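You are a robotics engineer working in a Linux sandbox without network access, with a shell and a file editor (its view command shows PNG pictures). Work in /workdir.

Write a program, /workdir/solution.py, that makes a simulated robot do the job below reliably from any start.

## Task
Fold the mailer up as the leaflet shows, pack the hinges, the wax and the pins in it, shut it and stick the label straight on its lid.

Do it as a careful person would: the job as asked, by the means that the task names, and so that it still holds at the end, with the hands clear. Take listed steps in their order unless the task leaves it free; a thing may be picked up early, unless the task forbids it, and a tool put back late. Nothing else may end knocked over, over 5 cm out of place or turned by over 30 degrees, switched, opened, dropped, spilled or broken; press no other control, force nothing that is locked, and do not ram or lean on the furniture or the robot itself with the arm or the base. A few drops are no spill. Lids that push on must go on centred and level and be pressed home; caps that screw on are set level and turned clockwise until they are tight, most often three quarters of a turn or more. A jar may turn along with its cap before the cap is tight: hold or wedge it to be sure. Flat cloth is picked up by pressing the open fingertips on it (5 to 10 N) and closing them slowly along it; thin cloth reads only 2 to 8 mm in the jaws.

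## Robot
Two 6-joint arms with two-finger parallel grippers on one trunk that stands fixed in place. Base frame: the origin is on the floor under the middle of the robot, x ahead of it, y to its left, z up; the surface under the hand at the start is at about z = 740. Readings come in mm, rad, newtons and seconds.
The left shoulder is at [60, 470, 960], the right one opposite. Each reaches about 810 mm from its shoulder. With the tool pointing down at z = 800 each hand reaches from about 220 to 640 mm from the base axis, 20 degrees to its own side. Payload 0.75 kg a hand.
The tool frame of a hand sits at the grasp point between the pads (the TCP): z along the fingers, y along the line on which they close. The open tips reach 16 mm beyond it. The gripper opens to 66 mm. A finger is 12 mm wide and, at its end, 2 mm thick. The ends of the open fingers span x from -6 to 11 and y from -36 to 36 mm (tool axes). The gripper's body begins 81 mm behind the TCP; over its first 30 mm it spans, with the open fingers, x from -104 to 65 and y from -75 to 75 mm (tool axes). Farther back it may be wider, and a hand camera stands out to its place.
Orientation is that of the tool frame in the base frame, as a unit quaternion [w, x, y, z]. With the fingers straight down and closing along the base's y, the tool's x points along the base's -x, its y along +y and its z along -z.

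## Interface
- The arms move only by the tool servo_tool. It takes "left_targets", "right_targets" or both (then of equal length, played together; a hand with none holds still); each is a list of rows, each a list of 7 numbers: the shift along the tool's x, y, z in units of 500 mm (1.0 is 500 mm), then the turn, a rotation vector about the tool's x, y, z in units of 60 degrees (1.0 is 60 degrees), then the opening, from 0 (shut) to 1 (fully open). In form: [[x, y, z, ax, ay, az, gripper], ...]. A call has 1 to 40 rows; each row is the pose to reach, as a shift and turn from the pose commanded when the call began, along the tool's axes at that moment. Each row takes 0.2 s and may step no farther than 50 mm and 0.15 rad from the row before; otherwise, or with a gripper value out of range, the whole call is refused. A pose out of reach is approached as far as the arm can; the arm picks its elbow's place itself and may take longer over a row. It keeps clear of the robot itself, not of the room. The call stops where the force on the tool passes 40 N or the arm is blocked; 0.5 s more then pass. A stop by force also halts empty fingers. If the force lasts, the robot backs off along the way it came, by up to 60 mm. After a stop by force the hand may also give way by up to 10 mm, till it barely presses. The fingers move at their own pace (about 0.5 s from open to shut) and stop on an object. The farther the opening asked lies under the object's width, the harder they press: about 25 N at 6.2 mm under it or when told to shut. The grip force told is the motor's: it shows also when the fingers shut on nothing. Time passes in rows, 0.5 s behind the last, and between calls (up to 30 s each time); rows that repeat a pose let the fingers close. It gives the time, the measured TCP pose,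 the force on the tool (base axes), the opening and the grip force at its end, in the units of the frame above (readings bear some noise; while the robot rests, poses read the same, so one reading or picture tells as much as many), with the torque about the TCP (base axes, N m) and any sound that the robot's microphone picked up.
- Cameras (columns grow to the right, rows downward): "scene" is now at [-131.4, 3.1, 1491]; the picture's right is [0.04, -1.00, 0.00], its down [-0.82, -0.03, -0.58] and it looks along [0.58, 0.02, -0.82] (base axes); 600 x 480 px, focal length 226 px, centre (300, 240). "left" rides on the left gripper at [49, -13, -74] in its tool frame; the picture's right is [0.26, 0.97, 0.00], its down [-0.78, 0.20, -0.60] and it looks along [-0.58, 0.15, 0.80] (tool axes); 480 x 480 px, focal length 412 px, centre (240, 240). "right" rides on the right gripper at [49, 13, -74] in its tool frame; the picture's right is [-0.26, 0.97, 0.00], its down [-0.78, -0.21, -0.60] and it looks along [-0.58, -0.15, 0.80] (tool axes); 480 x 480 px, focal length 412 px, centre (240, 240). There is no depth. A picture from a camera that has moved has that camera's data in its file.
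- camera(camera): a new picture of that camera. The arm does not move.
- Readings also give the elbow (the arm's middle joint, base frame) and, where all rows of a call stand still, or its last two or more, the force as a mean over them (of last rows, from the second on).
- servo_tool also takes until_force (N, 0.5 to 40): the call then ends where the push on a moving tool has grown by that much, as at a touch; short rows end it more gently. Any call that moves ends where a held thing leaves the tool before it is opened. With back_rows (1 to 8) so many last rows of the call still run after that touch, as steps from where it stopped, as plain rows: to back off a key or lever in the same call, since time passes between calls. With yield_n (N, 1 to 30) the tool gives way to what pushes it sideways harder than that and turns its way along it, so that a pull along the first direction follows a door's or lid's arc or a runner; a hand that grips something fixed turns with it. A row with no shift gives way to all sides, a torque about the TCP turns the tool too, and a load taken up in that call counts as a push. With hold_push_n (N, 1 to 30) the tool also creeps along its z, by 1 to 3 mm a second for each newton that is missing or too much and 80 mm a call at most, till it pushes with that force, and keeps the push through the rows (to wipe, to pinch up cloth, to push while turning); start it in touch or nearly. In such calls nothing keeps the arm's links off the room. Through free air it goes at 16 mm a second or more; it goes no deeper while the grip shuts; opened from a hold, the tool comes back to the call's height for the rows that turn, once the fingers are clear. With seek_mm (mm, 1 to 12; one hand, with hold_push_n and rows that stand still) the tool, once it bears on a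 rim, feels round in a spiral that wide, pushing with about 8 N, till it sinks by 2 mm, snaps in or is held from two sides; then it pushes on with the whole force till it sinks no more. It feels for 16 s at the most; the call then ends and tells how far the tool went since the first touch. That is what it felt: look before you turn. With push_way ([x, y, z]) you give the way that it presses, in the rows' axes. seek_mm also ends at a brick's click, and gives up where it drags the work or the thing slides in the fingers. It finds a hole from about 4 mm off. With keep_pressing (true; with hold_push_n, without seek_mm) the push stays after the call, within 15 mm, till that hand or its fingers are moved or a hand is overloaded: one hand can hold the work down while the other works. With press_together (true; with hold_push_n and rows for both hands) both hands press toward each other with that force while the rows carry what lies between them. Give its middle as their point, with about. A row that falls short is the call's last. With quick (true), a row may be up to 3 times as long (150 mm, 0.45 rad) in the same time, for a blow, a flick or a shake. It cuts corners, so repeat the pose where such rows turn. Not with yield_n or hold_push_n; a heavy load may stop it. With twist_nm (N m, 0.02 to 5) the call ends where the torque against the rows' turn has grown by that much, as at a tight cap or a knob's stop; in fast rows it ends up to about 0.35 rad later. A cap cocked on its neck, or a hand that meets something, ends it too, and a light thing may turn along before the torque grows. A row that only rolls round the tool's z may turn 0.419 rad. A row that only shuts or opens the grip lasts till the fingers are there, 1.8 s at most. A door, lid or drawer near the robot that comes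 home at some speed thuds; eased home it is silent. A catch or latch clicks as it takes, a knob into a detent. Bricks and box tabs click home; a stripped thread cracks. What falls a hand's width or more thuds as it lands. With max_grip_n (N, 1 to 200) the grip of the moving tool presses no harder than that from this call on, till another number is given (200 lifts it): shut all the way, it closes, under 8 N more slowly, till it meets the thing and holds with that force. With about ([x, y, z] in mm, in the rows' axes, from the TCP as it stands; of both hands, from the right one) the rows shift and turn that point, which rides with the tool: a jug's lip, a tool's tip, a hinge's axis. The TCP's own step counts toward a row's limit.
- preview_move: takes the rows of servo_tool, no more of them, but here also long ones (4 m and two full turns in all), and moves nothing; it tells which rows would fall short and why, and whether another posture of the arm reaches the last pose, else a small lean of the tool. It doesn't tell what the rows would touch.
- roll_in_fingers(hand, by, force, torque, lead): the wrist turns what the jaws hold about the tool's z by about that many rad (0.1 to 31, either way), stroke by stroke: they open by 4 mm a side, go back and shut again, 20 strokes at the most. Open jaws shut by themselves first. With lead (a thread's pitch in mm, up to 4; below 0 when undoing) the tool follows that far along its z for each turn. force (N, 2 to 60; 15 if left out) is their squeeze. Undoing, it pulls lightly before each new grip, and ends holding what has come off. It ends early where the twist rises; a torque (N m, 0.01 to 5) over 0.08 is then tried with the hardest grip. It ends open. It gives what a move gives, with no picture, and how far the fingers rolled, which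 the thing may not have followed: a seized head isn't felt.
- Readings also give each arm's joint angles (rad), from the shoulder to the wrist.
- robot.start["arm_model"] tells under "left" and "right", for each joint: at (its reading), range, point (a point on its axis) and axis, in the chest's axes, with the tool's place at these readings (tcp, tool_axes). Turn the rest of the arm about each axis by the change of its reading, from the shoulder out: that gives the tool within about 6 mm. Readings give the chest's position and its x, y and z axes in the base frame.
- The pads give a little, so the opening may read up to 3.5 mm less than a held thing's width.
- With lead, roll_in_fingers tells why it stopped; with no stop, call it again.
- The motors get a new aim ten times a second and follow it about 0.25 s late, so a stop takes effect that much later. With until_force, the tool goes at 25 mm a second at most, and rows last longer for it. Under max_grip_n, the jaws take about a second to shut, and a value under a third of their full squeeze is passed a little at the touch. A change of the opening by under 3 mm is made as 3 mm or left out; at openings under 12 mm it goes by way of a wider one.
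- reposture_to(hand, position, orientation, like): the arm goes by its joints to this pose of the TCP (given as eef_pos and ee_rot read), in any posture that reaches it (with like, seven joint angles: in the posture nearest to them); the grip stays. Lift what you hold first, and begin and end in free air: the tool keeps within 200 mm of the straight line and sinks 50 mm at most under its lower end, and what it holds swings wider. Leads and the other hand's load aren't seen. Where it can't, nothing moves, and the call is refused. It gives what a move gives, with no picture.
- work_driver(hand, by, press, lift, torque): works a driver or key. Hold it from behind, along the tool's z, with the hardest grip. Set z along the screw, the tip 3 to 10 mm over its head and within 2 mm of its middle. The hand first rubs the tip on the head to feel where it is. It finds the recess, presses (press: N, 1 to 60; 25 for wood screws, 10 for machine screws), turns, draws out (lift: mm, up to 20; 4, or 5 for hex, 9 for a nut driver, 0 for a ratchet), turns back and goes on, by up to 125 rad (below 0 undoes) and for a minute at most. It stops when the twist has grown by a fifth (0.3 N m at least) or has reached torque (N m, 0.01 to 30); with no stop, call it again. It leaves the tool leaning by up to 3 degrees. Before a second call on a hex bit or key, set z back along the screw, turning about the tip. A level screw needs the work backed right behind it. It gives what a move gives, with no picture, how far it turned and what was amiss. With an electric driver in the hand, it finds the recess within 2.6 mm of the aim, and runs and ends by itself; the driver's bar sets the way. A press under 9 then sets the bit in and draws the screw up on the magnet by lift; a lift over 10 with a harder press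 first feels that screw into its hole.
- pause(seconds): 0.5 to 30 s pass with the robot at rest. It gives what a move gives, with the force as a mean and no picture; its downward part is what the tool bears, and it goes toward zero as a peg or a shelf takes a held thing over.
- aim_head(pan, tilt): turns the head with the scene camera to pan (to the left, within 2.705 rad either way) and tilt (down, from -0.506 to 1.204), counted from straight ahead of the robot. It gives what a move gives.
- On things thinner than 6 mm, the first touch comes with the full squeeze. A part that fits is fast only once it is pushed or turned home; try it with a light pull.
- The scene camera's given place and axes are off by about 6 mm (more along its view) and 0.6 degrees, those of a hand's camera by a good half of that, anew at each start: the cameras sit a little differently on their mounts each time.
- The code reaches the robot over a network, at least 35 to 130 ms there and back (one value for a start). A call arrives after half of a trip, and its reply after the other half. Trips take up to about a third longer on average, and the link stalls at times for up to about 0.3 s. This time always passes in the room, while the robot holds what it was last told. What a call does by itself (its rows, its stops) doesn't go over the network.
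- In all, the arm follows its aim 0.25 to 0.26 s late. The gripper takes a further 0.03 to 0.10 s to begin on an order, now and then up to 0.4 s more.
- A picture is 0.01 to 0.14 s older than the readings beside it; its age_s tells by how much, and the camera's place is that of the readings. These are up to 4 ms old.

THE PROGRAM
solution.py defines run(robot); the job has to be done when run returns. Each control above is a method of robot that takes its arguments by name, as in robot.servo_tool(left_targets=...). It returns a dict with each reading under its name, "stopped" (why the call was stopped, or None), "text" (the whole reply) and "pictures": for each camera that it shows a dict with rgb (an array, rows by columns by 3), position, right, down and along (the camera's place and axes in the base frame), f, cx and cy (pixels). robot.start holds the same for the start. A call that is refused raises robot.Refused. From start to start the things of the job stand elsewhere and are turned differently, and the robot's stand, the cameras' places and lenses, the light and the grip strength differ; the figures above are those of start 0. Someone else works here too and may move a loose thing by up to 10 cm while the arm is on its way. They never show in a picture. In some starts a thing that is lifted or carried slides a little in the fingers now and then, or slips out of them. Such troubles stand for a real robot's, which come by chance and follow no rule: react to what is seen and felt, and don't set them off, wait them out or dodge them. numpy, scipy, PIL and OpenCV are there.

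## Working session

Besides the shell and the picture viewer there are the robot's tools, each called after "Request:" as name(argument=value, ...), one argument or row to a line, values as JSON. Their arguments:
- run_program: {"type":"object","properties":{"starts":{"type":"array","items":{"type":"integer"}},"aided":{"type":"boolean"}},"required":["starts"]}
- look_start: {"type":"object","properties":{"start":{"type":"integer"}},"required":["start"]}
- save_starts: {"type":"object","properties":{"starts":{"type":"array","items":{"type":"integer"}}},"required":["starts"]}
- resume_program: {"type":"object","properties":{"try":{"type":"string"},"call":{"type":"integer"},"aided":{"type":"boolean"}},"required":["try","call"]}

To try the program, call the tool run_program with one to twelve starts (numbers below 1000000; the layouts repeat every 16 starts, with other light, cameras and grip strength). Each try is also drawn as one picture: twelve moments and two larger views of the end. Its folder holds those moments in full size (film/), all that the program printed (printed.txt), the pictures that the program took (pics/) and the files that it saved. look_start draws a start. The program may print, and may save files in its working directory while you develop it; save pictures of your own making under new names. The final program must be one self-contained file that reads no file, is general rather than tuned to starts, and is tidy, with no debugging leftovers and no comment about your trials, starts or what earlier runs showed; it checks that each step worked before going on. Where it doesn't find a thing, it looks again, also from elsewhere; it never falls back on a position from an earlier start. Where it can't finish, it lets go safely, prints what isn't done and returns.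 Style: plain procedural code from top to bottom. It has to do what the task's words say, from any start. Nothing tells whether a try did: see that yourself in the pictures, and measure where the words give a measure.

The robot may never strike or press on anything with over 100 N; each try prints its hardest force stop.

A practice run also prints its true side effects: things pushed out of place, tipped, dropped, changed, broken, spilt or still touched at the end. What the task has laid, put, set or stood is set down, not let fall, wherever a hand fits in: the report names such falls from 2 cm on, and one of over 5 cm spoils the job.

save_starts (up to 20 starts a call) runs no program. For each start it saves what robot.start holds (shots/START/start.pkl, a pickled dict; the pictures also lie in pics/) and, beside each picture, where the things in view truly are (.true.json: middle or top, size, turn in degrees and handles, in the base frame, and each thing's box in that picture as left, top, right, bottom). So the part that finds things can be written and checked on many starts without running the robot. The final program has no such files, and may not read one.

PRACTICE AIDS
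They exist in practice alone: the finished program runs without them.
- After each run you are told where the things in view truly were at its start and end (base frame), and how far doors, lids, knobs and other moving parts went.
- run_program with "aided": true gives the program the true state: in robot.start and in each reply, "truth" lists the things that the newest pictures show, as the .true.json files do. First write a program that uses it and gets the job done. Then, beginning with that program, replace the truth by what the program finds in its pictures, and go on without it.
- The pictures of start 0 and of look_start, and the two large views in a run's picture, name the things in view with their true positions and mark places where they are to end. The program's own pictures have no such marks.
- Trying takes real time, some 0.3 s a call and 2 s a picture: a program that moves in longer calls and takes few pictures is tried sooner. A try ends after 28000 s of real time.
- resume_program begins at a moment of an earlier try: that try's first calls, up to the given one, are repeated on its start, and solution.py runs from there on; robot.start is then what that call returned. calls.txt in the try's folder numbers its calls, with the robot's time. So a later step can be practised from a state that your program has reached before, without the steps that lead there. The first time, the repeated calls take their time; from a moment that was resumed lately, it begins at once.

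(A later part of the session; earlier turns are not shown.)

```bash
cd /workdir; cat dev/p8_fold.py dev/p5_plan.py
```

```text
def with_push(point, push):
    return (*point[:3], np.asarray(push, float), point[4])


def with_grip(point, width):
    return (*point[:2], width / 66, *point[3:])


def shifted(point, shift):
    return (point[0] + shift, *point[1:])


def backed(point, distance):
    return shifted(point, -distance * point[1][:, 2])


def press_on(h, point, force=12):
    travel(h, shifted(point, 60 * UP), shifted(point, 10 * UP))
    settle(h)
    move(h, point, with_push(point, -force * UP), step=5)


def lift_off(*hands, height=90):
    """Takes the push off where the hands have got to, and lifts them."""
    poses = {h: true_fk(h, joints(h)) for h in hands}
    together({h: [at(p + lift * UP, R, np.zeros(3)) for lift in (4, height)] for h, (p, R) in poses.items()}, 20)


def plan_slide(path, failures):
    """The hold that takes the mailer farthest along the path, and each hand's way points. Holds that have failed or strain the arm count for less."""
    best, turned = (0,), np.abs(wrap(path[:, 2] - path[0, 2])) > 0.15
    for number, (kind, hands, strains) in enumerate(slide_holds(path)):
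        jumps = np.max([np.abs(np.diff(ik(h, p, R), axis=0, prepend=ik(h, p[:1], R[:1]))).max(1) for h, (p, R, *_) in hands.items()], 0)
        for limit, worth in ((0.99, 1), (1.08, 0.25), (1.2, 0.02)):
            n = np.argmax(np.r_[(strains > limit) | (jumps > 2) | (turned & (kind == 'fingers')), True])
            ways = {h: [(p[k], R[k], *rest) for k in range(n)] for h, (p, R, *rest) in hands.items()}
            gain = gap(path[:n], path[0]).max(initial=0) * worth * 0.3 ** (failures.count(number) + (kind == 'fingers') / 2)
            best = max(best, (round(gain, 3), -strains[:n].max(initial=0), number, kind, ways), key=lambda option: option[:2])
    return best[2:] if best[0] > 0 else None


def drag(ways):
    """Fingertips press on the card and pull it along."""
    for h in HANDS:
        press_on(h, ways[h][0]) if h in ways else park(h)
    pulls = {h: [with_push(b, 5.5 * (b[0] - a[0]) / max(np.linalg.norm(b[0] - a[0]), 8) - 12 * UP) for a, b in zip(way, way[1:])] for h, way in ways.items()}
    count = len(next(iter(pulls.values())))
    for k in range(0, count - 1, 4):
        together({h: pull[k:min(k + 4, count - 1)] for h, pull in pulls.items()})
    follow({h: pull[-1:] for h, pull in pulls.items()}, 5)


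def carry_along(h, points):
    """The jaws take a standing panel by its edge and draw the mailer along."""
    park(other(h))
    travel(h, with_grip(backed(points[0], 45), 44), with_grip(points[0], 44))
    settle(h)
    jaws(h, 0, 15)
    move(h, *points[1:], step=12)
    settle(h)
    jaws(h, 44)
    move(h, with_grip(backed(points[-1], 40), 44))


def slide(path, hold, failures):
    """Slides the mailer along the path, as far as one hold will take it. Tells whether that was all the way."""
    number, kind, ways = hold
    (h, points), bumped = next(iter(ways.items())), False
    try:
        carry_along(h, points) if kind == 'jaws' else drag(ways)
    except Bumped:
        bumped = True
    p, R = true_fk(h, joints(h))
    reached = np.argmin([np.linalg.norm(p - p1) + 100 * np.linalg.norm(logm(R.T @ R1)) for p1, R1, *_ in points]) if bumped else len(points) - 1
    S['box'].update(zip(('x', 'y', 'yaw'), path[reached]))
    back_out() if bumped else lift_off(*ways)
    locate()
    if gap(here()[0], path[len(points) - 1]) > 0.6 * gap(path[0], path[len(points) - 1]):
        failures.append(number)
    return len(points) == len(path)


def bring(jobs, later=(), also=()):
    """Sees to it that the mailer lies where one of the jobs can be done, and those in also. Gives that job's number."""
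    there, failures = True, []
    for slides in range(17):
        strains = [job_strain(job, here())[0] for job in jobs]
        if slides == 16 or max([min(strains)] + [job_strain(job, here())[0] for job in also if slides < 8]) < (0.93 if there else 0.6):
            break
        for h in HANDS:
            park(h)
        map_things(look('scene'))
        path = route(jobs, later, also)
        hold = (gap(path[0], path[-1]) > 1.5 or min(strains) > 0.93 + 0.02 * slides) and len(path) > 1 and plan_slide(path, failures)
        if not hold:
            break
        there = slide(path, hold, failures)
    if min(strains) > 1.2:
        raise Failed('the mailer cannot be brought to a place for the next step')
    return int(np.argmin(strains))


def work(what, left, action, tries=4, needed=True):
    """Goes at a step, with a new look after each go, till nothing of it is left."""
    for _ in range(tries):
        parts = left()
        if not parts:
            return
        try:
            action(parts)
        except (Bumped, S['robot'].Refused):
            back_out()
        locate()
    if needed and left():
        raise Failed(what)


def under(angle, *panels):
    return [panel for panel in panels if S['box'][panel] < angle]


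def lying(*flaps):
    """Those of the flaps whose free edge lies too low for a fingertip to get under it."""
    heights = rims(S['box'])[0][:, 2] - TABLE
    return [flap for flap in flaps if heights[RIM_OWNER == flap].max() < (12.5 if flap == 'front' else 9.5)]


def pinch_up(flaps):
    """Pinches a flat flap's edge against the card, and tips the hand so that the edge lifts and stays a little raised."""
    flap = flaps[bring([[pinch_ways(flap)] for flap in flaps], {'tuck': [back_job()], 'front': [front_job()]}.get(flaps[0], [ear_job('back ear' + end) for end in '-+']))]
    h, way = choose([pinch_ways(flap)])
    (p, R0, _, _, tip), _, (_, R1, _, _, _) = room(way)
    out, spin, span = crease(flap)[1], logm(R0.T @ R1) / 38, max(PANELS[flap][3] + 7.5, 58)
    foot = p + R0 @ tip + (0, 2, -2, 3.5, -3.5)[S['pinched'].count(flap) % 5] * out
    S['pinched'].append(flap)

    def tipped(point, degrees, width, grip, force):
        """The inner fingertip at a point; with a negative width, the outer one."""
        return at(point, R0 @ expm(spin * degrees), tip * [1, width / 66, 1], grip / 66, -force * UP)

    def feel(point, degrees, width):
        move(h, *[tipped(point + lift * UP, degrees, width, 66, force) for lift, force in ((4, 0), (0, 0), (0, 6))], step=6)
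        height = where(h, tip * [1, width / 66, 1])[2]
        move(h, tipped(point + 4 * UP, degrees, width, 66, 0))
        return height

    park(other(h))
    travel(h, tipped(foot + 72 * out + 5 * UP, -7, -66, 66, 0))
    settle(h)
    table, foot[2] = feel(foot + 72 * out - 3 * UP, -7, -66), feel(foot, 8, 66)
    level = np.clip(2.4 - np.degrees((foot[2] - table) / 66), -3, 3)
    move(h, tipped(foot + 5 * UP, level, 66, 66, 0), step=6)
    settle(h)
    move(h, tipped(foot, level, 66, 66, 0), tipped(foot, level, 66, 66, 6), step=4)
    jaws(h, span, 25)
    foot[:2], S['aim'][h] = where(h, tip * [1, span / 66, 1])[:2], joints(h)
    move(h, *[tipped(foot, level, span, span, force) for force in (6, 20)])
    S['trim'][h] = (S['aim'][h] - joints(h)) * [0, 0, 0, 1, 0, 0]
    w = jaws(h, span - 8, 10) + 1.5
    move(h, *[tipped(foot, level + a, w, w - 8, 20) for a in (1, 2, 3, 4, 6, 9, 13, 17)], tipped(foot, 23, w - 1, w - 8, 20), tipped(foot, 38, w - 2, w - 8, 16))
    held = S['reply'][h + '_gripper_force'] > 2.5
    wait(6 if held else 0.5)
    move(h, tipped(foot, 24, w - 1, w - 8, 14), *[tipped(foot, 24, min(w + 7, 66), min(w + 7, 66), force) for force in (12, 6)])
    S['trim'][h] = np.zeros(6)
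    lift_off(h, height=60)
    expect({flap: 18.0 if held else 1.0})


def lift_flaps(*flaps):
    work('a flap would not lift off the table', lambda: lying(*flaps), pinch_up, 2 + 2 * len(flaps), needed=False)


def follow(ways, most):
    """Takes hands through their way points against springy loads: what a hand falls short, it makes up by pushing, up to a force."""
    extra, stages = {h: np.zeros(3) for h in ways}, list(zip(*ways.values()))
    for k, goals in enumerate(stages):
        for _ in range(5 if k == len(stages) - 1 else 2):
            together({h: [with_push(goal, goal[3] + extra[h])] for h, goal in zip(ways, goals)})
            worst = 0
            for h, (p, R, _, _, tip) in zip(ways, goals):
                short, J = p + R @ tip - where(h, tip), jacobian(h, S['aim'][h], tip)[:3]
                short[2] *= short[2] > 0 or where(h, tip)[2] > TABLE + 10
                short -= np.clip(short, -1.2, 1.2)
                push = extra[h] + 800 * np.linalg.solve(J / STIFFNESS @ J.T, short)
                extra[h], worst = push * most / max(np.linalg.norm(push), most), max(worst, np.linalg.norm(short))
            if worst < (1.5 if k == len(stages) - 1 else 4):
                break


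def stroke(h, points, most=5):
    follow({h: points}, most)


def take_up(job):
    """The other hand holds the mailer down, and the working hand goes to the beginning of its way."""
    h, way, holder = choose(job)
    points, holder = room(way), room(holder)
    park(h)
    press_on(other(h), holder[0], 15)
    travel(h, shifted(points[0], 15 * UP), points[0])
    settle(h)
    return h, points, holder


def draw_back(h, *points):
    move(h, *[with_push(point, (0, 0, 0)) for point in points], step=15)
    park(h)
    lift_off(other(h))


def fold_back(_):
    """Folds the back wall well past upright, since card springs back; the holding hand meanwhile bends the lid out of the way."""
    lift_flaps('tuck')
    bring([back_job()], [[pinch_ways('front')], front_job()])
    raised = S['box']['back'] > 17
    h, points, holder = take_up([[way[12 * raised:] for way in back_ways()], back_job()[1]])
    expect({'back': 86.0, 'lid': -35.0, 'back ear-': -20.0, 'back ear+': -20.0}, {'back': 45.0, 'lid': 3.0, 'back ear-': 0.0, 'back ear+': 0.0})
    if not raised:
        stroke(h, points[1:9])
        wait(6)
        move(h, *points[9:13], step=18)
    move(h, *points[-8:-6], step=12)
    stroke(h, points[-6:], 10)
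    move(other(h), with_push(holder[1], -12 * UP), step=8)
    wait(8)
    draw_back(h, points[-4], points[-7], points[-8])


def fold_front(_):
    lift_flaps('front')
    bring([front_job()])
    h, points, _ = take_up(front_job())
    expect({'front': 88.0}, {'front': 55.0})
    stroke(h, points[1:], 10)
    wait(8)
    draw_back(h, points[7], points[6], shifted(points[6], 25 * crease('front')[1]))


def fold_ear(ears):
    ready = [ear for ear in ears if ear.startswith('back') or 'back ear' + ear[-1] not in ears]
    ear = ready[bring([ear_job(ear) for ear in ready], [ear_job(ear) for ear in ears if ear not in ready] + [roll_job('-'), roll_job('+')])]
    h, points, _ = take_up(ear_job(ear))
    expect({ear: 87.0, ear.split()[0]: S['box'][ear.split()[0]] - 3}, {ear: 45.0})
    stroke(h, points[1:], 4)
    wait(8)
    draw_back(h, points[6], points[5], points[3])


def square_up(_):
    """Draws the ears of one end together, which sets the front and back walls upright."""
    bring([[square_ways()]])
    h, way = choose([square_ways()])
    park(other(h))
    press_on(h, room(way)[0], 10)
    jaws(h, 36, 10)
    lift_off(h)
    expect({'front': 85.0, 'back': 85.0})


def roll_side(ends):
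    """One hand rolls the side over and pins it by its ridge; the other squeezes the inner wall upright; then the ridge is pressed till the tabs click."""
    lift_flaps(*['inner' + end for end in ends])
    if len(under(14, 'outer-', 'outer+')) == 2:
        bring([roll_job(end) for end in ends], also=[[square_ways()]])
        work('the walls lean out', lambda: under(84, 'front', 'back'), square_up, 1, needed=False)
    ends = [end for end in ends if S['box']['outer' + end] > 14] or ends
    end = ends[bring([roll_job(end) for end in ends], [wing_job('-'), wing_job('+')] * (len(unrolled()) == 1))]
    h, points, helper = take_up(roll_job(end))
    g, (pin, ridge), clicks = other(h), points[-2:], S['clicks']
    move(h, *points[1:8], step=12)
    settle(h)
    sprung = {'outer' + end: 50.0, 'top' + end: 58.0, 'inner' + end: 35.0}
    home = {panel + end: 90.0 for panel in ('outer', 'top', 'inner', 'front ear', 'back ear')}
    expect(sprung, dict(zip(sprung, (50.0, 30.0, 90.0))), dict(zip(sprung, (22.0, 5.0, 65.0))), home)
    stroke(h, points[8:-2])
    move(h, pin, step=9)
    if np.linalg.norm((where(h, pin[4]) - pin[0] - pin[1] @ pin[4]) / [18, 18, 10]) > 1:
        raise Bumped('the finger is not on the ridge')
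    lift_off(g, height=15)
    move(g, *helper[1:4], max_grip_n=15)
    settle(g)
    move(g, *helper[4:6], step=9)
    for pin in (pin, ridge, ridge):
        lock_side(h, pin, ridge, helper)
        if S['clicks'] > clicks:
            expect(dict(home, front=88.0, back=88.0), sprung)
            break
    jaws(g, 50)
    lift_off(g, height=60)
    lift_off(h, height=40)
    park(g)


def lock_side(h, pin, ridge, helper):
    """The helping hand takes the side over from the pinning one and squeezes it; the pinning one comes back to press."""
    g, clicks, over = other(h), S['clicks'], with_push(shifted(ridge, 14 * UP), 0 * UP)
    move(h, pin, step=9)
    move(g, helper[6], step=9, max_grip_n=15)
    move(h, *[with_push(backed(shifted(pin, 14 * UP), distance), 0 * UP) for distance in (0, 60)], step=12)
    move(g, helper[7], step=9)
    move(g, with_grip(helper[8], 12), step=5, max_grip_n=30)
    move(g, with_grip(helper[9], max(jaws(g, 0, 30) - 2, 6)), step=9, max_grip_n=6)
    move(h, backed(over, 60), over, step=15)
    settle(h)
    move(h, with_push(ridge, 0 * UP), step=3)
    for force in range(8, 27, 2):
        move(h, with_push(ridge, ridge[3] * [0.25, 0.25, 0] - force * UP), step=5)
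        if where(h, ridge[4])[2] < TABLE + 42:
            raise Bumped('the ridge is not under the finger')
        if S['clicks'] >= clicks + 2 or S['reply'][h + '_force'][2] > 31:
            break


def turn_flap(h, points):
    """Takes a flap of the lid in the jaws, turns it through the way points and holds it there for a while."""
    travel(h, with_push(with_grip(backed(points[0], 50), 48), 0 * UP), with_push(with_grip(points[0], 48), 0 * UP))
    settle(h)
    jaws(h, 0, 20)
    stroke(h, points[1:])
    wait(3)


def fold_wing(wings):
    wing = wings[bring([wing_job(wing[-1]) for wing in wings], [pack_job(), tuck_job(), shut_job(), label_job()])]
    h, way, holder = choose(wing_job(wing[-1]))
    points = room(way)
    park(h)
    press_on(other(h), room(holder)[0])
    turn_flap(h, points[:7])
    move(h, points[5], points[4], step=12)
    jaws(h, 24)
    move(h, with_grip(backed(points[4], 55), 24), with_grip(points[7], 24), points[7], points[8], step=15)
    settle(h)
    stroke(h, points[9:])
    wait(5)
    move(h, *points[12:8:-1], step=6)
    draw_back(h, points[8], points[7])
    expect({wing: 90.0, 'lid': S['box']['lid'] - 1}, {wing: 60.0})


def fold_tuck(_):
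    """The last step at which the mailer can still be moved, so its place has to suit those that follow."""
    bring([tuck_job()], also=[shut_job(), label_job()] if S['box']['lid'] < -10 else [])
    h, way = choose(tuck_job())
    points = room(way)
    park(other(h))
    turn_flap(h, points[:7])
    stroke(h, points[7:])
    move(h, with_push(points[-1], 0 * UP))
    jaws(h, 30)
    move(h, with_push(with_grip(backed(points[-1], 55), 30), 0 * UP))
    expect({'lid': 3.0, 'tuck': 58.0})


def tuck_in(_):
    """One hand holds the lid half shut while the other bends the flap under it; then the lid is rocked down with the flap behind the front wall."""
    h, way, cradle = choose(shut_job(S['box']['lid'], S['box']['tuck']))
    g, points, cradle = other(h), room(way), room(cradle)
    park(h)
    travel(g, backed(cradle[0], 110))
    travel(h, points[0])
    settle(h)
    expect({'lid': 86.0, 'tuck': 88.0}, {'lid': 51.0, 'tuck': 54.0}, {'lid': 28.0, 'tuck': 58.0})
    stroke(h, points[1:5])
    move(g, backed(cradle[0], 12), step=12)
    settle(g)
    move(g, cradle[0], step=4)
    move(h, points[5], step=6)
    follow({h: points[6:9], g: cradle[:1] * 3}, 14)
    follow({h: [with_push(point, S['push'][h]) for point in points[9:]], g: [with_push(point, S['push'][g]) for point in cradle[1:4]]}, 10)
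    together({h: [with_push(backed(points[-1], 40), 0 * UP)], g: [with_push(cradle[3], S['push'][g] * UP)]})
    stroke(g, [with_push(point, S['push'][g] * 10 / max(np.linalg.norm(S['push'][g]), 10)) for point in cradle[4:]], 8)
    move(g, backed(cradle[-1], 30))
    park(g)


def press_lid():
    h, way = choose([lid_press_ways()])
    points = room(way)
    park(other(h))
    travel(h, points[0])
    settle(h)
    stroke(h, points[1:], 12)
    lift_off(h)
    expect({'lid': 90.0, 'tuck': 88.0})
def lean(azimuth, elevation, roll, tilt=0.0):
    """The tool with its body toward an azimuth, at an elevation; roll 0 has the camera on top; tilt tips it toward the mailer's front."""
    back, e = rot_z(np.radians(azimuth))[:, 0], np.radians(elevation)
    return turn([1, 0, 0], tilt) @ frame(-np.cos(e) * back - np.sin(e) * UP, np.cos(e) * UP - np.sin(e) * back) @ rot_z(np.radians(roll))


def room(points, box=None):
    """Way points given in the mailer's frame (from the middle of its floor's card), as way points of the room."""
    M, origin = placed('floor', box)
    return [(origin + M @ p, M @ R, grip, M @ push, tool_point) for p, R, grip, push, tool_point in points]


HULL = np.vstack([BODY, TIP, -200 * UP])
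HULL = 8 * np.unique(np.round(np.linspace(HULL[:, None], HULL, 14).reshape(-1, 3) / 8), axis=0)


def hands_apart(a, b):
    """The least distance between two hands at way points."""
    return cKDTree(a[0] + HULL @ a[1].T).query(b[0] + HULL @ b[1].T)[0].min()


def height_at(points, heights):
    column, row = np.moveaxis(np.round(cells(points)).astype(int), -1, 0)
    return heights[np.clip(row, 0, heights.shape[0] - 1), np.clip(column, 0, heights.shape[1] - 1)]


def strain(h, p, R, load=0.0, heights=True):
    """For runs of poses (along the last axis): how near they come to the arm's limits. Under 1 they are in easy reach and clear of things."""
    q = ik(h, p, R) - S['cal'][h][:6]
    wrist = p - 200 * R[..., 2] - shoulder(h)
    over = [(np.hypot(wrist[..., 0], wrist[..., 1]) - 500) / (80 + 0.25 * np.minimum(wrist[..., 2] + 15, 0)), (np.linalg.norm(wrist, axis=-1) - 530) / 60,
            (q[..., 2] - 2.3) / 0.5, (np.abs(q[..., 3]) - 1.5) / 1.2, (q[..., 4] - 1.6) / 0.45, (0.8 - q[..., 4]) / 0.55, (np.abs(q[..., 5]) - 2.2) / 0.65]
    heading = wrist * [1, 1, 0] / np.hypot(wrist[..., :1], wrist[..., 1:2])
    over += [load * np.abs(np.cross(heading, R[..., 2])[..., 2]) / 8, load * (heading * R[..., 2]).sum(-1) / 8]
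    worst = np.array(np.maximum(np.max(over, (0, -1)), 9 * (np.abs(np.diff(q, axis=-2)) > 2.5).any((-1, -2))))
    near = worst < 1.3
    body = p[near][..., None, :] + np.vstack([BODY, TIP]) @ R[near].swapaxes(-1, -2)
    things = height_at(body, S['bulk'])
    things = things * (heights | (things > 40))
    hits = ((things > 0) & (body[..., 2] < TABLE + 1.1 * things + 6)) | ((body[..., 0] < 200) & (body[..., 2] < 858))
    tips = [body[..., -1, :] + side * (np.asarray(load) > 0)[..., None] * R[near][..., 1] for side in (-42, 42)]
    off_table = (body[..., -1, 2] < TABLE + 6) & (height_at(np.array(tips), S['table']) == 0).any(0)
    worst[near] = np.maximum(worst[near], 9 * (hits.any(-1) | off_table).any(-1))
    return worst


def strain_at(h, points, places):
    """The strain of way points in the mailer's frame, with the mailer at each of the places (x, y, yaw)."""
    M, origin = rot_z(places[:, 2])[:, None], np.c_[places[:, :2], np.full(len(places), TABLE + 1.5)][:, None]
    p, R = np.array([point[0] for point in points]), np.array([point[1] for point in points])
    return strain(h, origin + (M @ p[..., None])[..., 0], M @ R, np.array([20.0 * (point[3][2] < -15) for point in points]))


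def here():
    return np.array([[S['box'][k] for k in ('x', 'y', 'yaw')]])


def other(h):
    return HANDS[h == 'left']


def best_ways(job, places):
    """A job lists, for the working hand and then for the helping one, the ways it could go. Gives, for each working hand, the strains of all ways."""
    hands, job = (job[-1:], job[:-1]) if job[-1] in HANDS else (HANDS, job)
    wrists = [np.mean([p - 200 * R[:, 2] for way in ways for p, R, *_ in way], 0) for ways in job]
    apart = (rot_z(places[:, 2]) @ (wrists[0] - wrists[-1]))[:, 1]
    return {h: [np.array([strain_at(hand, way, places) for way in ways]) + 9 * (apart * SIDE[h] < -90) for hand, ways in zip((h, other(h)), job)] for h in hands}


def job_strain(job, places):
    """A tuple lists jobs of which any one will do."""
    if len(places) > 2000:
        return np.concatenate([job_strain(job, part) for part in np.array_split(places, 2)])
    if isinstance(job, tuple):
        return np.min([job_strain(variant, places) for variant in job], 0)
    return np.min([np.max([part.min(0) for part in parts], 0) for parts in best_ways(job, places).values()], 0)


def choose(job):
    """The working hand and the easiest way for each hand, with the mailer where it is."""
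    job = min(job, key=lambda variant: job_strain(variant, here())[0]) if isinstance(job, tuple) else job
    table = best_ways(job, here())
    h = min(table, key=lambda hand: max(part.min() for part in table[hand]))
    return [h] + [ways[part.argmin()] for ways, part in zip(job, table[h])]


GRID = np.stack(np.meshgrid(np.arange(245, 530, 15.0), np.arange(-105, 316, 15.0), np.radians(np.arange(-180, 180, 7.5)), indexing='ij'), -1)


def gap(a, b):
    """How far two places of the mailer are apart, in steps of the grid."""
    return np.hypot(np.linalg.norm((a - b)[..., :2], axis=-1) / 15, wrap((a - b)[..., 2]) / np.radians(7.5))


def crowding(places):
    """For the mailer at each place: 0 where it is free, 1 where it would nudge a small box, more where it may not go."""
    points = np.vstack([rims(at_origin(S['box']))[0][::5], [(u, v, TABLE) for u in (-104, 104) for v in (-60, 60)]])
    points = points @ rot_z(places[:, 2]).swapaxes(1, 2) + np.c_[places[:, :2], np.zeros(len(places))][:, None]
    things = height_at(points, S['heights'])
    things = np.where(points[..., 2] < TABLE + things + 8, things, 0).max(1)
    on_table = height_at(points[:, -4:], S['table']).all(1)
    return np.where((things > 40) | (points[..., 0] < np.where(points[..., 2] > TABLE + 60, 210, 140)).any(1) | ~on_table, 100, things > 0)


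def slide_costs():
    """What it takes to slide the mailer to each place of the grid, whether that place is a tight one, and a function that gives the way there."""
    start, shape, steps = here()[0], GRID.shape[:3], np.array([step for step in np.ndindex(3, 3, 3) if step != (1, 1, 1)])
    toll, away = 1 + 12 * np.array([crowding(row.reshape(-1, 3)) for row in GRID]).reshape(shape), gap(GRID, start)

    def neighbours(values, outside):
        padded = np.pad(np.pad(values, ((1, 1), (1, 1), (0, 0)), constant_values=outside), ((0, 0), (0, 0), (1, 1)), 'wrap')
        return np.array([padded[i:, j:, k:][:shape[0], :shape[1], :shape[2]] for i, j, k in steps])

    usable, grips, first = (toll < 100) | (away < 5), 0, 0
    for kind, _, strains in slide_holds(np.vstack([start, GRID[usable]])):
        firmness, grip = np.clip((0.95 - strains) / 0.3, 0, 1) + 0.015 * (strains < 1.06), np.zeros(shape, np.float32)
        grip[usable] = firmness[1:]
        grips = grips + np.minimum(grip, neighbours(grip, 0)) * ((kind != 'fingers') | (steps[:, 2] == 1))[:, None, None, None]
        first = first + np.minimum(grip, firmness[0]) * ((kind != 'fingers') | (np.abs(wrap(GRID[..., 2] - start[2])) < 0.07))
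    prices = (np.minimum(toll, np.where(away < 5, 60, np.inf)) + 0.6 / (grips + 0.0005)) * np.linalg.norm(steps - 1, axis=1)[:, None, None, None]
    cost = direct = np.where(away < 1.8, (np.minimum(toll, 60) + 0.6 / (first + 0.0005)) * away, np.inf)
    for _ in range(70):
        options = neighbours(cost, np.inf) + prices
        cost = np.minimum(cost, options.min(0))

    def way_to(index):
        nodes = [np.unravel_index(index, shape)]
        while cost[nodes[0]] < direct[nodes[0]]:
            nodes.insert(0, tuple((nodes[0] + steps[options[:, nodes[0][0], nodes[0][1], nodes[0][2]].argmin()] - 1) % shape))
        return np.array([start] + [GRID[node] for node in nodes])

    return np.where(toll < 100, cost, np.inf).ravel(), ((toll > 1) | (grips.max(0) < 0.5)).ravel(), way_to


def route(jobs, later, also):
    """A way over the table to a place where one of the jobs and all in also can be done with ease; more jobs and the later ones are a gain."""
    cost, tight, way_to = slide_costs()
    places, nodes = GRID.reshape(-1, 3), np.flatnonzero(cost < 2500)
    strains = np.array([job_strain(job, places[nodes]) for job in jobs])
    nodes, strains = nodes[strains.min(0) < 1.08], strains[:, strains.min(0) < 1.08]
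    if not len(nodes):
        return here()
    worst = np.max([strains.min(0)] + [np.minimum(job_strain(job, places[nodes]), 2) for job in also], 0)
    easy = np.zeros(GRID.shape[:3])
    easy.flat[nodes] = worst < 0.93
    leeway = uniform_filter(easy, 3, mode=('nearest', 'nearest', 'wrap')).flat[nodes]
    score, going = cost[nodes] * 0.5 + 10 * tight[nodes] + 30 * worst ** 2 + 100 * (worst > 0.88) - 30 * leeway - 14 * (strains < 0.75).sum(0), 1
    for job in later:
        going = np.minimum(going, np.clip((0.95 - job_strain(job, places[nodes])) / 0.25, 0, 1))
        score -= 12 * going
    return way_to(nodes[score.argmin()])
```

```bash
cd /workdir; cat dev/p3_model.py dev/p7_look.py dev/dbg.py dev/t1.py dev/t2.py
```

```text
# Panels of the blank: parent, a point of the crease (u, v), the way away from the crease, and the panel's length.
PANELS = {'front': ('floor', (0, -54), (0, -1), 55), 'back': ('floor', (0, 54), (0, 1), 55),
          'lid': ('back', (0, 109), (0, 1), 104.5), 'tuck': ('lid', (0, 213.5), (0, 1), 48.5)}
for end, sign in (('-', -1), ('+', 1)):
    PANELS.update({'front ear' + end: ('front', (95 * sign, -75), (sign, 0), 48), 'back ear' + end: ('back', (95 * sign, 75), (sign, 0), 48),
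                   'outer' + end: ('floor', (98 * sign, 0), (sign, 0), 55), 'top' + end: ('outer' + end, (153 * sign, 0), (sign, 0), 7),
                   'inner' + end: ('top' + end, (160 * sign, 0), (sign, 0), 52), 'wing' + end: ('lid', (87 * sign, 173), (sign, 0), 46)})


def placed(panel, box=None):
    """Turn and shift that take a panel's points from the flat layout (u, v, w over the card's middle) to the room."""
    box = S['box'] if box is None else box
    if panel == 'floor':
        return rot_z(box['yaw']), np.array([box['x'], box['y'], TABLE + 1.5])
    parent, point, way, _ = PANELS[panel]
    R, p = placed(parent, box)
    fold, point = expm(np.radians(box[panel]) * np.array([way[1], -way[0], 0])), np.array([*point, 0.0])
    return R @ fold, p + R @ (point - fold @ point)


def spot(panel, u, v, w=0.0, box=None):
    R, p = placed(panel, box)
    return p + R @ [u, v, w]


def crease(panel, along=0.0, box=None):
    """A point of the crease, the way out over the unfolded panel, the parent's normal and the axis of folding."""
    parent, point, way, _ = PANELS[panel]
    R, p = placed(parent, box)
    out, axis = R @ [*way, 0.0], R @ [way[1], -way[0], 0.0]
    return p + R @ [*point, 0.0] + along * axis, out, R[:, 2], axis


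def both_halves(half):
    return half + [(-u, v) for u, v in half[::-1] if u]


SHAPES = {'floor': both_halves([(98, -54), (98, 54)]), 'front': both_halves([(0, -97), (8, -100), (12, -109), (95, -109), (95, -54)]),
          'back': both_halves([(95, 54), (95, 109)]), 'lid': both_halves([(87, 109), (87, 213.5)]),
          'tuck': both_halves([(83, 213.5), (83, 240), (80, 251), (72, 259), (61, 262)])}
for end, sign in (('-', -1), ('+', 1)):
    EAR = [(95, 56), (143, 58), (143, 90), (120, 104), (95, 106)]
    for name, shape in (('back ear', EAR), ('front ear', [(u, -v) for u, v in EAR]), ('outer', [(98, -54), (153, -54), (153, 54), (98, 54)]),
                        ('top', [(153, -51), (160, -51), (160, 51), (153, 51)]),
                        ('inner', [(160, -51), (212, -48), (212, -39), (214, -38), (214, -18), (212, -17), (212, 17), (214, 18), (214, 38), (212, 39), (212, 48), (160, 51)]),
                        ('wing', [(87, 110), (100, 114), (112, 124), (124, 140), (133, 156), (133, 191), (87, 206)])):
        SHAPES[name + end] = [(u * sign, v) for u, v in shape]


def rim_points(shape, step=4.0):
    """Points along the longer edges of a shape, and the edges' directions there."""
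    points, ways = [], []
    for a, b in zip(np.array(shape, float), np.roll(shape, -1, 0)):
        length = np.linalg.norm(b - a)
        for t in np.linspace(2.5, length - 2.5, int(length / step)) if length > 8 else []:
            points.append([*(a + (b - a) * t / length), 0])
            ways.append([*((b - a) / length), 0])
    return np.array(points), np.array(ways)


RIMS = {panel: rim_points(shape) for panel, shape in SHAPES.items()}
RIM_OWNER = np.concatenate([[panel] * len(RIMS[panel][0]) for panel in RIMS])


def rims(box):
    """All rim points of the mailer in the room, with their edges' directions and their panels' normals."""
    poses = {panel: placed(panel, box) for panel in RIMS}
    return (np.vstack([RIMS[k][0] @ R.T + p for k, (R, p) in poses.items()]), np.vstack([RIMS[k][1] @ R.T for k, (R, p) in poses.items()]),
            np.vstack([np.tile(R[:, 2], (len(RIMS[k][0]), 1)) for k, (R, p) in poses.items()]))


def at_origin(box):
    return dict(box, x=0.0, y=0.0, yaw=0.0)


def viewpoints(h, targets, distances, lowest):
    """Reachable poses of a hand, clear of everything, from which its camera looks at one of the targets; with their joint angles."""
    draw, (offset, axes) = S['dice'].uniform, S['mount'][h]
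    R = np.array([lean(draw(-180, 180), draw(48, 90), draw(-180, 180)) for _ in range(2500)])
    along = R @ axes[:, 2]
    p = np.array(targets)[S['dice'].integers(len(targets), size=len(R))] - along * draw(*distances, (len(R), 1)) - R @ offset
    body = p[:, None] + np.vstack([BODY, TIP]) @ R.swapaxes(1, 2)
    clear = cKDTree(rims(S['box'])[0]).query(body)[0].min(1) > 70
    good = clear & (along[:, 2] < -np.sin(np.radians(lowest))) & (strain(h, p[:, None], R[:, None]) < 0.75) & (body[..., 2].min(1) > TABLE + 95) & (p[:, 1] * SIDE[h] > -170)
    return p[good], R[good], ik(h, p[good], R[good])


def look_from(h, p, R):
    travel(h, at(p, R, np.zeros(3), 1))
    return look(h)


def look_down(h, target, distance):
    """A picture of a point from as nearly straight above as the hand can get."""
    offset, axes = S['mount'][h]
    ways = [(frame(lean(azimuth, elevation, 0)[:, 2], rot_z(np.radians(spin))[:, 0]) @ axes.T, (90 - elevation) / 40)
            for spin in range(0, 360, 20) for azimuth, elevation in [(0, 90)] + [(a, e) for e in (78, 66, 54) for a in range(0, 360, 45)]]
    R = np.array([R for R, _ in ways])
    p = target - distance * R @ axes[:, 2] - R @ offset
    near = cKDTree(rims(S['box'])[0]).query(p[:, None] + np.vstack([BODY, TIP + [0, 35, 0], TIP - [0, 35, 0]]) @ R.swapaxes(1, 2))[0].min(1) < 40
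    strains = strain(h, p[:, None], R[:, None]) + 9 * near
    k = np.argmin(np.where(strains < 0.95, np.maximum(strains, 0.5) + [price for _, price in ways] + 0.05 * np.abs(ik(h, p, R) - S['aim'][h]).max(1), 99 + strains))
    return look_from(h, p[k], R[k]) if strains[k] < 0.95 else look(h)


def find_in_scene(turns, within):
    """With both hands out of the way, finds the mailer roughly in the scene camera's picture and maps what stands round it."""
    for h in HANDS:
        park(h)
    view, box = look('scene'), S['box']
    _, box['x'], box['y'], box['yaw'] = spot_mailer(view, box['yaw'] + np.radians(np.arange(-turns, turns + 1, 4)), within)
    new_place()
    add_fit(fit_view(view, box, (4, 3, 2)), 30, 0.3)
    map_things(view)
    return view


def add_fit(fit, count, share):
    """Corrects the mailer's place by a fitted view, if enough of the outline was found in it."""
    if fit is None or fit['good'] < count or fit['share'] < share:
        return False
    S['places'][-1]['fits'].append(fit)
    adjust(False)
    return True


def blank_views(h):
    return viewpoints(h, [spot('floor', u, v) for u in (-60, 0, 60) for v in (-20, 50, 120)], (230, 300), 48)


def calibrate(h, count=14):
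    """Looks at the flat blank from many postures, and learns from that where the hand and its camera really are."""
    for _ in range(3):
        find_in_scene(180, 400)
        cal, (p, R, q) = dict(S['cal']), blank_views(h)
        if len(p) < count:
            break
        weighted, chosen, known = q * [2, 2, 2, 1.2, 1.5, 0.6], [int(np.argmin(R[:, 2] @ S['mount'][h][1][:, 2]))], 0
        while len(chosen) < count:
            chosen.append(int(np.linalg.norm(weighted[:, None] - weighted[chosen], axis=-1).min(1).argmax()))
        k = chosen[0]
        while chosen:
            k = min(chosen, key=lambda i: np.abs(q[i] - q[k]).max())
            chosen.remove(k)
            view = look_from(h, p[k], R[k])
            box = S['box'] if known > 2 else dict(S['box'], **dict(zip(('x', 'y', 'yaw'), spot_mailer(view, S['box']['yaw'] + np.radians(np.arange(-12, 13, 3)))[1:])))
            fit = fit_view(view, box, (25, 15, 8, 4, 3, 3))
            if fit and fit['good'] > 55 and fit['share'] > 0.55:
                S['places'][-1]['fits'].append(fit)
                known += 1
                if known in (1, 2, 4, 7):
                    adjust(True)
        misfit, place = adjust(True), S['places'][-1]
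        before = here()[0]
        find_in_scene(180, 400)
        if known > count / 2 and misfit < 1 and np.linalg.norm((here()[0] - before)[:2]) < 10 and abs(wrap(here()[0, 2] - before[2])) < 0.05:
            S['trained'].append(h)
            return
        place['fits'], S['cal'] = [], cal
    raise Failed('the %s hand cannot get a good look at the mailer' % h)


def expect(likely, *others):
    """Notes the angles that a step should leave some panels at, and what else may come of it."""
    S['box'].update(likely)
    S['outcomes'] = list(others)


def telling_views(h, p, R, q):
    """Pictures from two or three poses that together show most of the panels, above all of those that were worked on, as they should be and as they were."""
    box, view, (offset, axes) = S['box'], lens(h), S['mount'][h]
    gains = np.array([np.r_[insight(camera, box), insight(camera, dict(box, **S['seen']))] for camera in (dict(view, eye=eye, axes=M) for eye, M in zip(p + R @ offset, R @ axes))])
    changed = np.array([box[panel] != S['seen'][panel] for panel in PANELS])
    wanted = np.r_[[panel not in locked(box) for panel in PANELS] + 4 * changed, 2 * changed]
    known, views, price = 0 * wanted, [], np.zeros(len(p))
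    while len(views) < 3:
        worth = (3 / (known + 3) - 3 / (known + gains + 3)) @ wanted - price - 0.25 * np.abs(q - S['aim'][h]).max(1)
        if len(views) == 2 and worth.max() < 0.5:
            break
        k = worth.argmax()
        views.append(look_from(h, p[k], R[k]))
        known, price = known + gains[k], price + np.maximum(1 - np.linalg.norm(p + R @ offset - views[-1]['eye'], axis=1) / 200, 0)
    return views


def locate(h=None):
    """Finds the mailer's place and the angles of its panels by a hand's camera; where that fails, it searches more widely."""
    for search in range(4):
        if search:
            find_in_scene(40 if search < 2 else 180, 250)
        box, points = S['box'], rims(S['box'])[0]
        middles = [(points[RIM_OWNER == panel].mean(0) + points.mean(0)) / 2 for panel in PANELS if box[panel] != S['seen'][panel]]
        choices = {hand: viewpoints(hand, [spot('floor', 0, 15), points.mean(0)] + middles, (290, 400), 50) for hand in S['trained'] if not has_label(hand)}
        if h not in choices or search or len(choices[h][0]) < 40:
            h = max(choices, key=lambda hand: len(choices[hand][0]))
        park(other(h))
        guesses = [dict(box, **angles) for angles in [{}] + S['outcomes'] + [S['seen']]]
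        if len(choices[h][0]) and make_out(telling_views(h, *(values[:120] for values in choices[h])), guesses):
            S['seen'], S['outcomes'] = {panel: S['box'][panel] for panel in PANELS}, []
            return
    raise Failed('the mailer cannot be seen well enough')


import pickle, time, traceback
np.set_printoptions(precision=1, suppress=True, linewidth=250)
NAMES = {'front wall': 'front', 'back wall': 'back', 'lid': 'lid', 'tuck flap': 'tuck'}
for a_, b_ in (('left ', '-'), ('right ', '+')):
    NAMES.update({a_ + k: v + b_ for k, v in {'front ear': 'front ear', 'back ear': 'back ear', 'outer wall': 'outer', 'wall top': 'top', 'inner wall': 'inner', 'lid wing': 'wing'}.items()})
D = dict(depth=0, t0=time.time(), peek=True, sync=True, nv=0)
def log(*a):
    with open('log.txt', 'a') as f: print('%4d' % getattr(S.get('robot'), 'n', 0), ' ' * D['depth'], *a, file=f)
def note(reply):
    S.setdefault('T', {}).update({t['name']: t for t in reply.get('truth', [])})
    if reply.get('truth'):
        S['fresh'] = {t['name'] for t in reply['truth']}; S.setdefault('age', {}).update({t['name']: getattr(S.get('robot'), 'n', 0) for t in reply['truth']})
def true_box():
    T = S.get('T', {}); box = dict(S['box'], **{k: T['mailer ' + n]['now'] for n, k in NAMES.items() if 'mailer ' + n in T})
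    m, age = T.get('mailer'), S.get('age', {})
    if m and min(age.get('mailer %s wall top' % k, 0) for k in ('left', 'right')) > age.get('mailer', 0) and box['outer-'] > 80 and box['outer+'] > 80:
        a, b = (np.array(T['mailer %s wall top' % k]['centre'][:2]) for k in ('left', 'right'))
        m = dict(centre=(a + b) / 2, yaw=np.degrees(np.arctan2(*(b - a)[::-1])), tilt=0)
    if m: box.update(x=m['centre'][0], y=m['centre'][1], yaw=np.radians(m['yaw']), tilt=m['tilt'])
    return box
def fresh(k, within=6):
    return any(v == k and S['robot'].n - S.get('age', {}).get('mailer ' + n, -99) <= within for n, v in NAMES.items())
def sync():
    if D['sync']: S['box'].update({k: v for k, v in true_box().items() if k in PANELS and fresh(k)})
def truth(cam='scene'):
    S['robot'].camera(camera=cam)
SHORT = lambda k: k.replace('front ', 'f').replace('back ', 'b').replace('outer', 'o').replace('inner', 'i').replace('top', 't').replace('wing', 'w').replace('ear', 'e')
def state(b=None):
    t = b is None; b = b or true_box()
    return '(%.0f %.0f %.0f%s) ' % (b['x'], b['y'], np.degrees(wrap(b['yaw'])), ' t%d' % b['tilt'] if b.get('tilt') else '') + ' '.join('%s%s%.0f' % (SHORT(k), ':' if not t or fresh(k) else '?', b[k]) for k in PANELS if abs(b[k]) > 3.5 and not (k[-1] in '+-' and k[:4] != 'wing' and b['outer' + k[-1]] > 85 and b['inner' + k[-1]] > 84 and k[:5] != 'inner'))
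def brief(h, tag='', pt=TIP):
    p, R = aimed(h); M = rot_z(S['box']['yaw'])
    log(tag, h[0], 'e', np.round(M.T @ (where(h, pt) - p - R @ pt)).astype(int), 'F', np.round(M.T @ np.array(S['reply'][h + '_force'])).astype(int), 'g', round(S['reply'][h + '_gripper_width']), round(S['reply'][h + '_gripper_force']), state())
class Counted:
    def __init__(self, robot, n): self.robot, self.n, self.start, self.Refused = robot, n, robot.start, robot.Refused
    def __getattr__(self, name):
        def call(**k):
            try: r = getattr(self.robot, name)(**k)
            except self.Refused as e: log('REFUSED', e); raise
            self.n += 1
            note(r)
            if name == 'camera': D['raw'] = r['pictures'][k['camera']]['rgb']
            snd = [x for x in r['text'].split('\n') if 'sound' in x or 'click' in x or 'heard' in x or 'short by' in x]
            if snd or r.get('stopped'): log('!', r.get('stopped'), str(snd)[:160])
            return r
        return call
def mark(name):
    pickle.dump((S['robot'].n, {k: v for k, v in S.items() if k not in ('robot', 'reply', 'heights', 'bulk', 'table', 'free')}, {k: S[k].astype(np.int16) for k in ('heights', 'bulk', 'table', 'free') if k in S}), __import__('gzip').open('mark_%d.pkl' % S['robot'].n, 'wb'))
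def restore(robot, run, n):
    import glob, gzip
    folder = glob.glob('/workdir/runs/%s*' % run)[0]
    k = max(k for k in (int(f.split('_')[-1][:-4]) for f in glob.glob(folder + '/mark_*.pkl')) if k <= n)
    _, s, m = pickle.load(gzip.open(folder + '/mark_%d.pkl' % k, 'rb'))
    S.update(s, robot=Counted(robot, n), reply=getattr(robot, 'start', None)); S.update({k: v.astype(np.float32 if k in ('heights', 'bulk') else np.uint8) for k, v in m.items()})
    S.setdefault('fast', []); S.setdefault('label_grip', None); S.setdefault('bent', {h: np.zeros(6) for h in HANDS})
    if k < n:
        S['box'].update(pickle.load(open(folder + '/views_%04d.pkl' % n, 'rb'))['got'])
        for h in HANDS if S['reply'] else (): take_stock(h)
def shot(h, name, box=None):
    v = look(h); im = np.ascontiguousarray(np.asarray(v['raw'], np.uint8)[..., ::-1])
    for k, sh in SHAPES.items():
        R, p = placed(k, box); P = np.c_[sh, np.zeros(len(sh))] @ R.T + p
        for a, b in zip(P, np.roll(P, -1, 0)):
            L = np.linspace(a, b, 12); L = L[(L - v['eye']) @ v['axes'][:, 2] > 15]
            if len(L) > 1: cv2.polylines(im, [np.round(project(v, L).clip(-3000, 3000) * 16).astype(np.int32)], False, (0, 0, 255), 1, cv2.LINE_AA, 4)
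    for g in HANDS:
        for s in (-1, 1): cv2.circle(im, tuple(np.round(project(v, where(g, TIP + [0, s * S['reply'][g + '_gripper_width'] / 2, 0])).clip(-3000, 3000)).astype(int).tolist()), 3, (255, 255, 0), 1)
    cv2.putText(im, name, (5, 20), 0, 0.6, (255, 0, 0), 2); cv2.imwrite('shot_%04d.png' % S['robot'].n, im)
    return v
def lab():
    L = S['T'].get('label'); b = true_box()
    return L and ('label' + '?' * ('label' not in S['fresh']), rot_z(-b['yaw']) @ (np.array(L['centre']) - [b['x'], b['y'], TABLE]), round(wrap(L['yaw'] - np.degrees(b['yaw']), 360)), L['tilt'])
def hook(name, before=None, after=None, nest=True):
    f = globals()[name]
    def g(*a, **k):
        if before: before(*a, **k)
        D['depth'] += nest
        try: r = f(*a, **k)
        except (Failed, Bumped) as e: log('X', name, e); raise
        finally: D['depth'] -= nest
        if after: after(r, *a, **k)
        return r
    globals()[name] = g
def _step(name):
    def before(*a, **k): mark(name); log(name.upper(), *[x for x in a if isinstance(x, (str, list))], 't=%d' % (time.time() - D['t0']))
    hook(name, before)
for n_ in 'calibrate clear_table pinch_up fold_back fold_front fold_ear square_up roll_side pack fold_wing fold_tuck tuck_in press_lid stick_label tack_label press_label back_out'.split(): _step(n_)
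def _look(view, name): view['raw'] = D.get('raw')
hook('look', after=_look)
def _premeasure(views, guesses): D['prior'] = dict(S['box']); D['guesses'] = [dict(g) for g in guesses]
def _measured(ok, views, guesses):
    b, box = true_box(), S['box']; D['nv'] += 1
    keep = [dict({k: v[k] for k in ('name', 'f', 'centre', 'given', 'joints', 'eye', 'axes')}, jpg=cv2.imencode('.jpg', np.asarray(v['raw'], np.uint8), [cv2.IMWRITE_JPEG_QUALITY, 95])[1]) for v in views]
    pickle.dump(dict(views=keep, prior=D['prior'], guesses=D['guesses'], fast=S['fast'], true=b, fresh=[k for k in PANELS if fresh(k)], cal=S['cal'], mount=S['mount'], items=S['items'], got=dict(box)), open('views_%04d.pkl' % S['robot'].n, 'wb'))
    off = ' '.join('%s%+.0f' % (SHORT(k), box[k] - b[k]) for k in PANELS if fresh(k) and k not in locked(box) and abs(box[k] - b[k]) > 5)
    log('seen' if ok else 'UNSEEN', views[0]['name'][0], np.array([box['x'] - b['x'], box['y'] - b['y'], np.degrees(wrap(box['yaw'] - b['yaw']))]), len(views), state() if S.get('T') else state(box), off and '| ' + off)
hook('make_out', _premeasure, _measured)
hook('route', after=lambda r, *a: log('route', len(r), r[-1] * [1, 1, 57.3]))
def _plan(r, path, f):
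    if not r: return log('no hold')
    n = len(next(iter(r[2].values()))); log('slide', r[1], r[0], *[h[0] for h in r[2]], '%d/%d' % (n, len(path)), path[n - 1] * [1, 1, 57.3])
hook('plan_slide', after=_plan)
hook('drag', after=lambda r, ways: log('  end', *[x for h in ways for x in (np.round(where(h, ways[h][0][4]) - aimed(h)[0] - aimed(h)[1] @ ways[h][0][4]), np.round(S['push'][h]), np.round(S['reply'][h + '_force']))]))
hook('choose', after=lambda r, job: log('by', r[0], '%.2f' % job_strain(job, here())[0]))
hook('adjust', after=lambda r, learn: D.update(misfit=r) if learn else None)
hook('calibrate', after=lambda r, h: log('cal %.2f' % D['misfit'], [sum(f['name'] == h for f in p['fits']) for p in S['places']], np.degrees(S['cal'][h][:6]), S['cal'][h][6:9], S['cal'][h][12:15]), nest=False)
def _item(r, name):
    t = S['T'].get(name); log('item', name, r[0][:2], r[1][2], t and (r[0][:2] - t['centre'][:2], round(wrap(np.degrees(r[0][2]) - t['yaw'], 180)), t['foot_top_z'], t['tilt']), in_box_frame(item_corners(*r)).mean(0)[:2] if in_mailer(r) else '')
hook('find_item', after=_item)
hook('item_in', after=lambda r, view, name: r[1] > 2.5 and log('item?', name, round(r[1], 1)))
hook('shift_item', lambda name, item, grasp, target: log('shift', name, '%.2f %.2f' % (ease(grasp), ease(target)), target[0]))
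hook('jaws', after=lambda r, h, w, *a: w == 0 and log('grip', h[0], r, S['reply'][h + '_gripper_force']))
def _stroke(r, h, points, *a):
    if D['peek'] and S.get('T'): truth()
    brief(h, 'stroke %.0fN' % np.linalg.norm(S['push'][h]), points[-1][4])
hook('stroke', after=_stroke)
def _label(r):
    L = S['T'].get('label'); log('label', S['label'] * [1, 1, 57.3], L and (S['label'][:2] - L['centre'][:2], round(wrap(np.degrees(S['label'][2]) - L['yaw'], 360), 1)), len(S['label_grips']))
hook('find_label', after=_label)
hook('peel_label', lambda grip: log('peel', grip, S['label_grips'][grip]))
hook('label_error', after=lambda r, c: log('label off', rot_z(-S['box']['yaw']) @ r[0], round(r[1], 1), lab()))
hook('snap', after=lambda r, *a: r[1] < 0.6 and log('snap share', r[1]))
_run, _begin = run, begin
def begin(robot):
    _begin(robot); note(robot.start)
def run(robot):
    try: _run(Counted(robot, 0))
    except Exception: log('CRASH', traceback.format_exc()[-900:]); print('crash')
    log('END t=%d' % (time.time() - D['t0']), state() if S.get('T') else '', lab() if S.get('T') else '')
def go_on(robot, options):
    """options: (try, call, keyword of the line of run to begin with)"""
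    import glob
    for name, n, word in options:
        line = open(glob.glob('/workdir/runs/%s*' % name)[0] + '/calls.txt').read().split('\n')[n - 1].split()
        if abs(float(line[1]) - robot.start['t']) < 0.3: break
    else: raise Exception('no such moment %s' % robot.start['t'])
    robot.start['pictures'] = dict(pickle.load(open('/workdir/shots/0/start.pkl', 'rb'))['pictures'], **robot.start.get('pictures', {}))
    restore(robot, name, n); note(robot.start); log('RESUME', name, n)
    src = open('/workdir/dev/p99_run.py').read(); body = src[src.index('    try:'):].split('\n')
    k = next(i for i, l in enumerate(body) if word in l)
    try: exec('if 1:\n' + '\n'.join(body[:1] + body[k:]), dict(globals(), robot=robot))
    except Exception: log(traceback.format_exc()); raise
    log('END t=%d' % (time.time() - D['t0']), state() if S.get('T') else '', lab() if S.get('T') else '')
_work = work
def work(what, left, action, tries=4, needed=True):
    return _work(what, left, action, min(tries, len(left()) + D.get('spare', 9)), needed)
WATCH = {'roll_side': 'helper', 'fold_wing': 'scene', 'fold_tuck': 'scene', 'tuck_in': 'scene', 'press_lid': 'scene'}
def _watching(name):
    f = globals()[name]
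    def g(*a):
        D['watch'] = name; D['hand'] = None
        try: return f(*a)
        finally: D['watch'] = None
    globals()[name] = g
for n_ in WATCH: _watching(n_)
def _quiet(name):
    f = globals()[name]
    def g(*a, **k):
        w, D['watch'] = D.get('watch'), None
        try: return f(*a, **k)
        finally: D['watch'] = w
    globals()[name] = g
for n_ in 'bring locate lift_flaps take_up lift_off travel press_on draw_back back_out settle'.split(): _quiet(n_)
hook('choose', after=lambda r, job: D.update(hand=r[0]), nest=False)
def _watch(tag):
    if not (D.get('watch') and D.get('hand') and S.get('T')): return
    h = D['hand']; before = true_box()
    truth(other(h) if WATCH[D['watch']] == 'helper' else 'scene')
    b = true_box(); M, o = placed('floor'); out = []
    for g in (h, other(h)):
        if where(g)[2] < TABLE + 260: out += [g[0], np.round(M.T @ (where(g) - o)).astype(int), np.round(M.T @ (where(g) - aimed(g)[0] - aimed(g)[1] @ TIP)).astype(int), 'F', np.round(M.T @ np.array(S['reply'][g + '_force'])).astype(int), 'g%.0f/%.0f' % (S['reply'][g + '_gripper_width'], S['reply'][g + '_gripper_force'])]
    keys = [k for k in PANELS if (k[:3] in ('out', 'top', 'inn') and 3 < b['outer' + k[-1]]) == (D['watch'] == 'roll_side') and (k[:3] in ('out', 'top', 'inn')) == (D['watch'] == 'roll_side') and 'ear' not in k and k not in ('front', 'back') and fresh(k, 0)]
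    log('w', tag, *out, '|', np.round(M.T @ [b['x'] - S['box']['x'], b['y'] - S['box']['y'], 0])[:2].astype(int), round(np.degrees(wrap(b['yaw'] - S['box']['yaw']))), *['%s%.0f' % (SHORT(k), b[k]) for k in keys])
hook('together', after=lambda r, *a: D.get('watch') != 'roll_side' and _watch('t'), nest=False)
hook('move', after=lambda r, *a, **k: _watch('m'), nest=False)
hook('jaws', after=lambda r, *a: _watch('j'), nest=False)
def note_pinch(level, card, table, w): log('pinch level %.1f card %.1f table %.1f w %.1f g %.1f' % (level, card - TABLE, table - TABLE, w, S['reply'][D.get('by') + '_gripper_force']), np.round(S['reply'][D.get('by') + '_force']))
hook('choose', after=lambda r, job: D.update(by=r[0]), nest=False)
def _pj(r, h, w, *a):
    if D.get('in_pinch') and a == (10,): log('pinch w %.1f g %.1f' % (r, S['reply'][h + '_gripper_force']), np.round(S['reply'][h + '_force']), 'z %.1f' % (where(h)[2] - TABLE))
hook('jaws', after=_pj, nest=False)
hook('pinch_up', lambda *a: D.update(in_pinch=True), lambda *a: D.update(in_pinch=False), nest=False)
D['spare'] = 2
_pack = pack
def pack(name):
    try: _pack(name)
    except Failed: pass
def _col(r, h):
    if D.get('dab') and S.get('T'):
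        truth(); b = true_box(); log('dab', np.round([b['x'], b['y'], np.degrees(b['yaw'])], 1), lab())
hook('settle', after=lambda r, h, *a: _col(r, h), nest=False)
hook('press_label', lambda: D.update(dab=True), lambda r: D.update(dab=False), nest=False)
def _tk(r, *a, **k):
    if D.get('tack') and S.get('T'):
        truth(); log('tack', a[0][0], np.round(placed('floor')[0].T @ (where(a[0]) - placed('floor')[1])), lab())
hook('move', after=_tk, nest=False)
hook('tack_label', lambda g: D.update(tack=True), lambda r, g: D.update(tack=False), nest=False)
D['spare'] = 2
def _col(r, h):
    if D.get('dab') and S.get('T'):
        truth(); b = true_box(); log('dab', np.round([b['x'], b['y'], np.degrees(b['yaw'])], 1), lab())
hook('settle', after=lambda r, h, *a: _col(r, h), nest=False)
hook('press_label', lambda: D.update(dab=True), lambda r: D.update(dab=False), nest=False)
def _tk(r, *a, **k):
    if D.get('tack') and S.get('T'):
        truth(); log('tack', a[0][0], np.round(placed('floor')[0].T @ (where(a[0]) - placed('floor')[1])), lab())
hook('move', after=_tk, nest=False)
hook('tack_label', lambda g: D.update(tack=True), lambda r, g: D.update(tack=False), nest=False)
hook('together', after=lambda r, *a: D.get('watch') == 'roll_side' and (truth(), log('tg', np.round(placed('floor')[0].T @ (where(D['hand']) - placed('floor')[1])), *['%s%.0f' % (SHORT(k), true_box()[k]) for k in PANELS if k[:3] in ('out', 'top', 'inn') and true_box()['outer' + k[-1]] > 2 and fresh(k, 0)])), nest=False)
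def run(robot):
    go_on(robot, [('117_start33', 623, 'a side wall'), ('117_start35', 1296, 'stick_label'), ('117_start34', 1340, 'stick_label'), ('117_start39', 1262, 'stick_label')])
_fw = fold_wing
def fold_wing(*a): raise Failed('enough')
```

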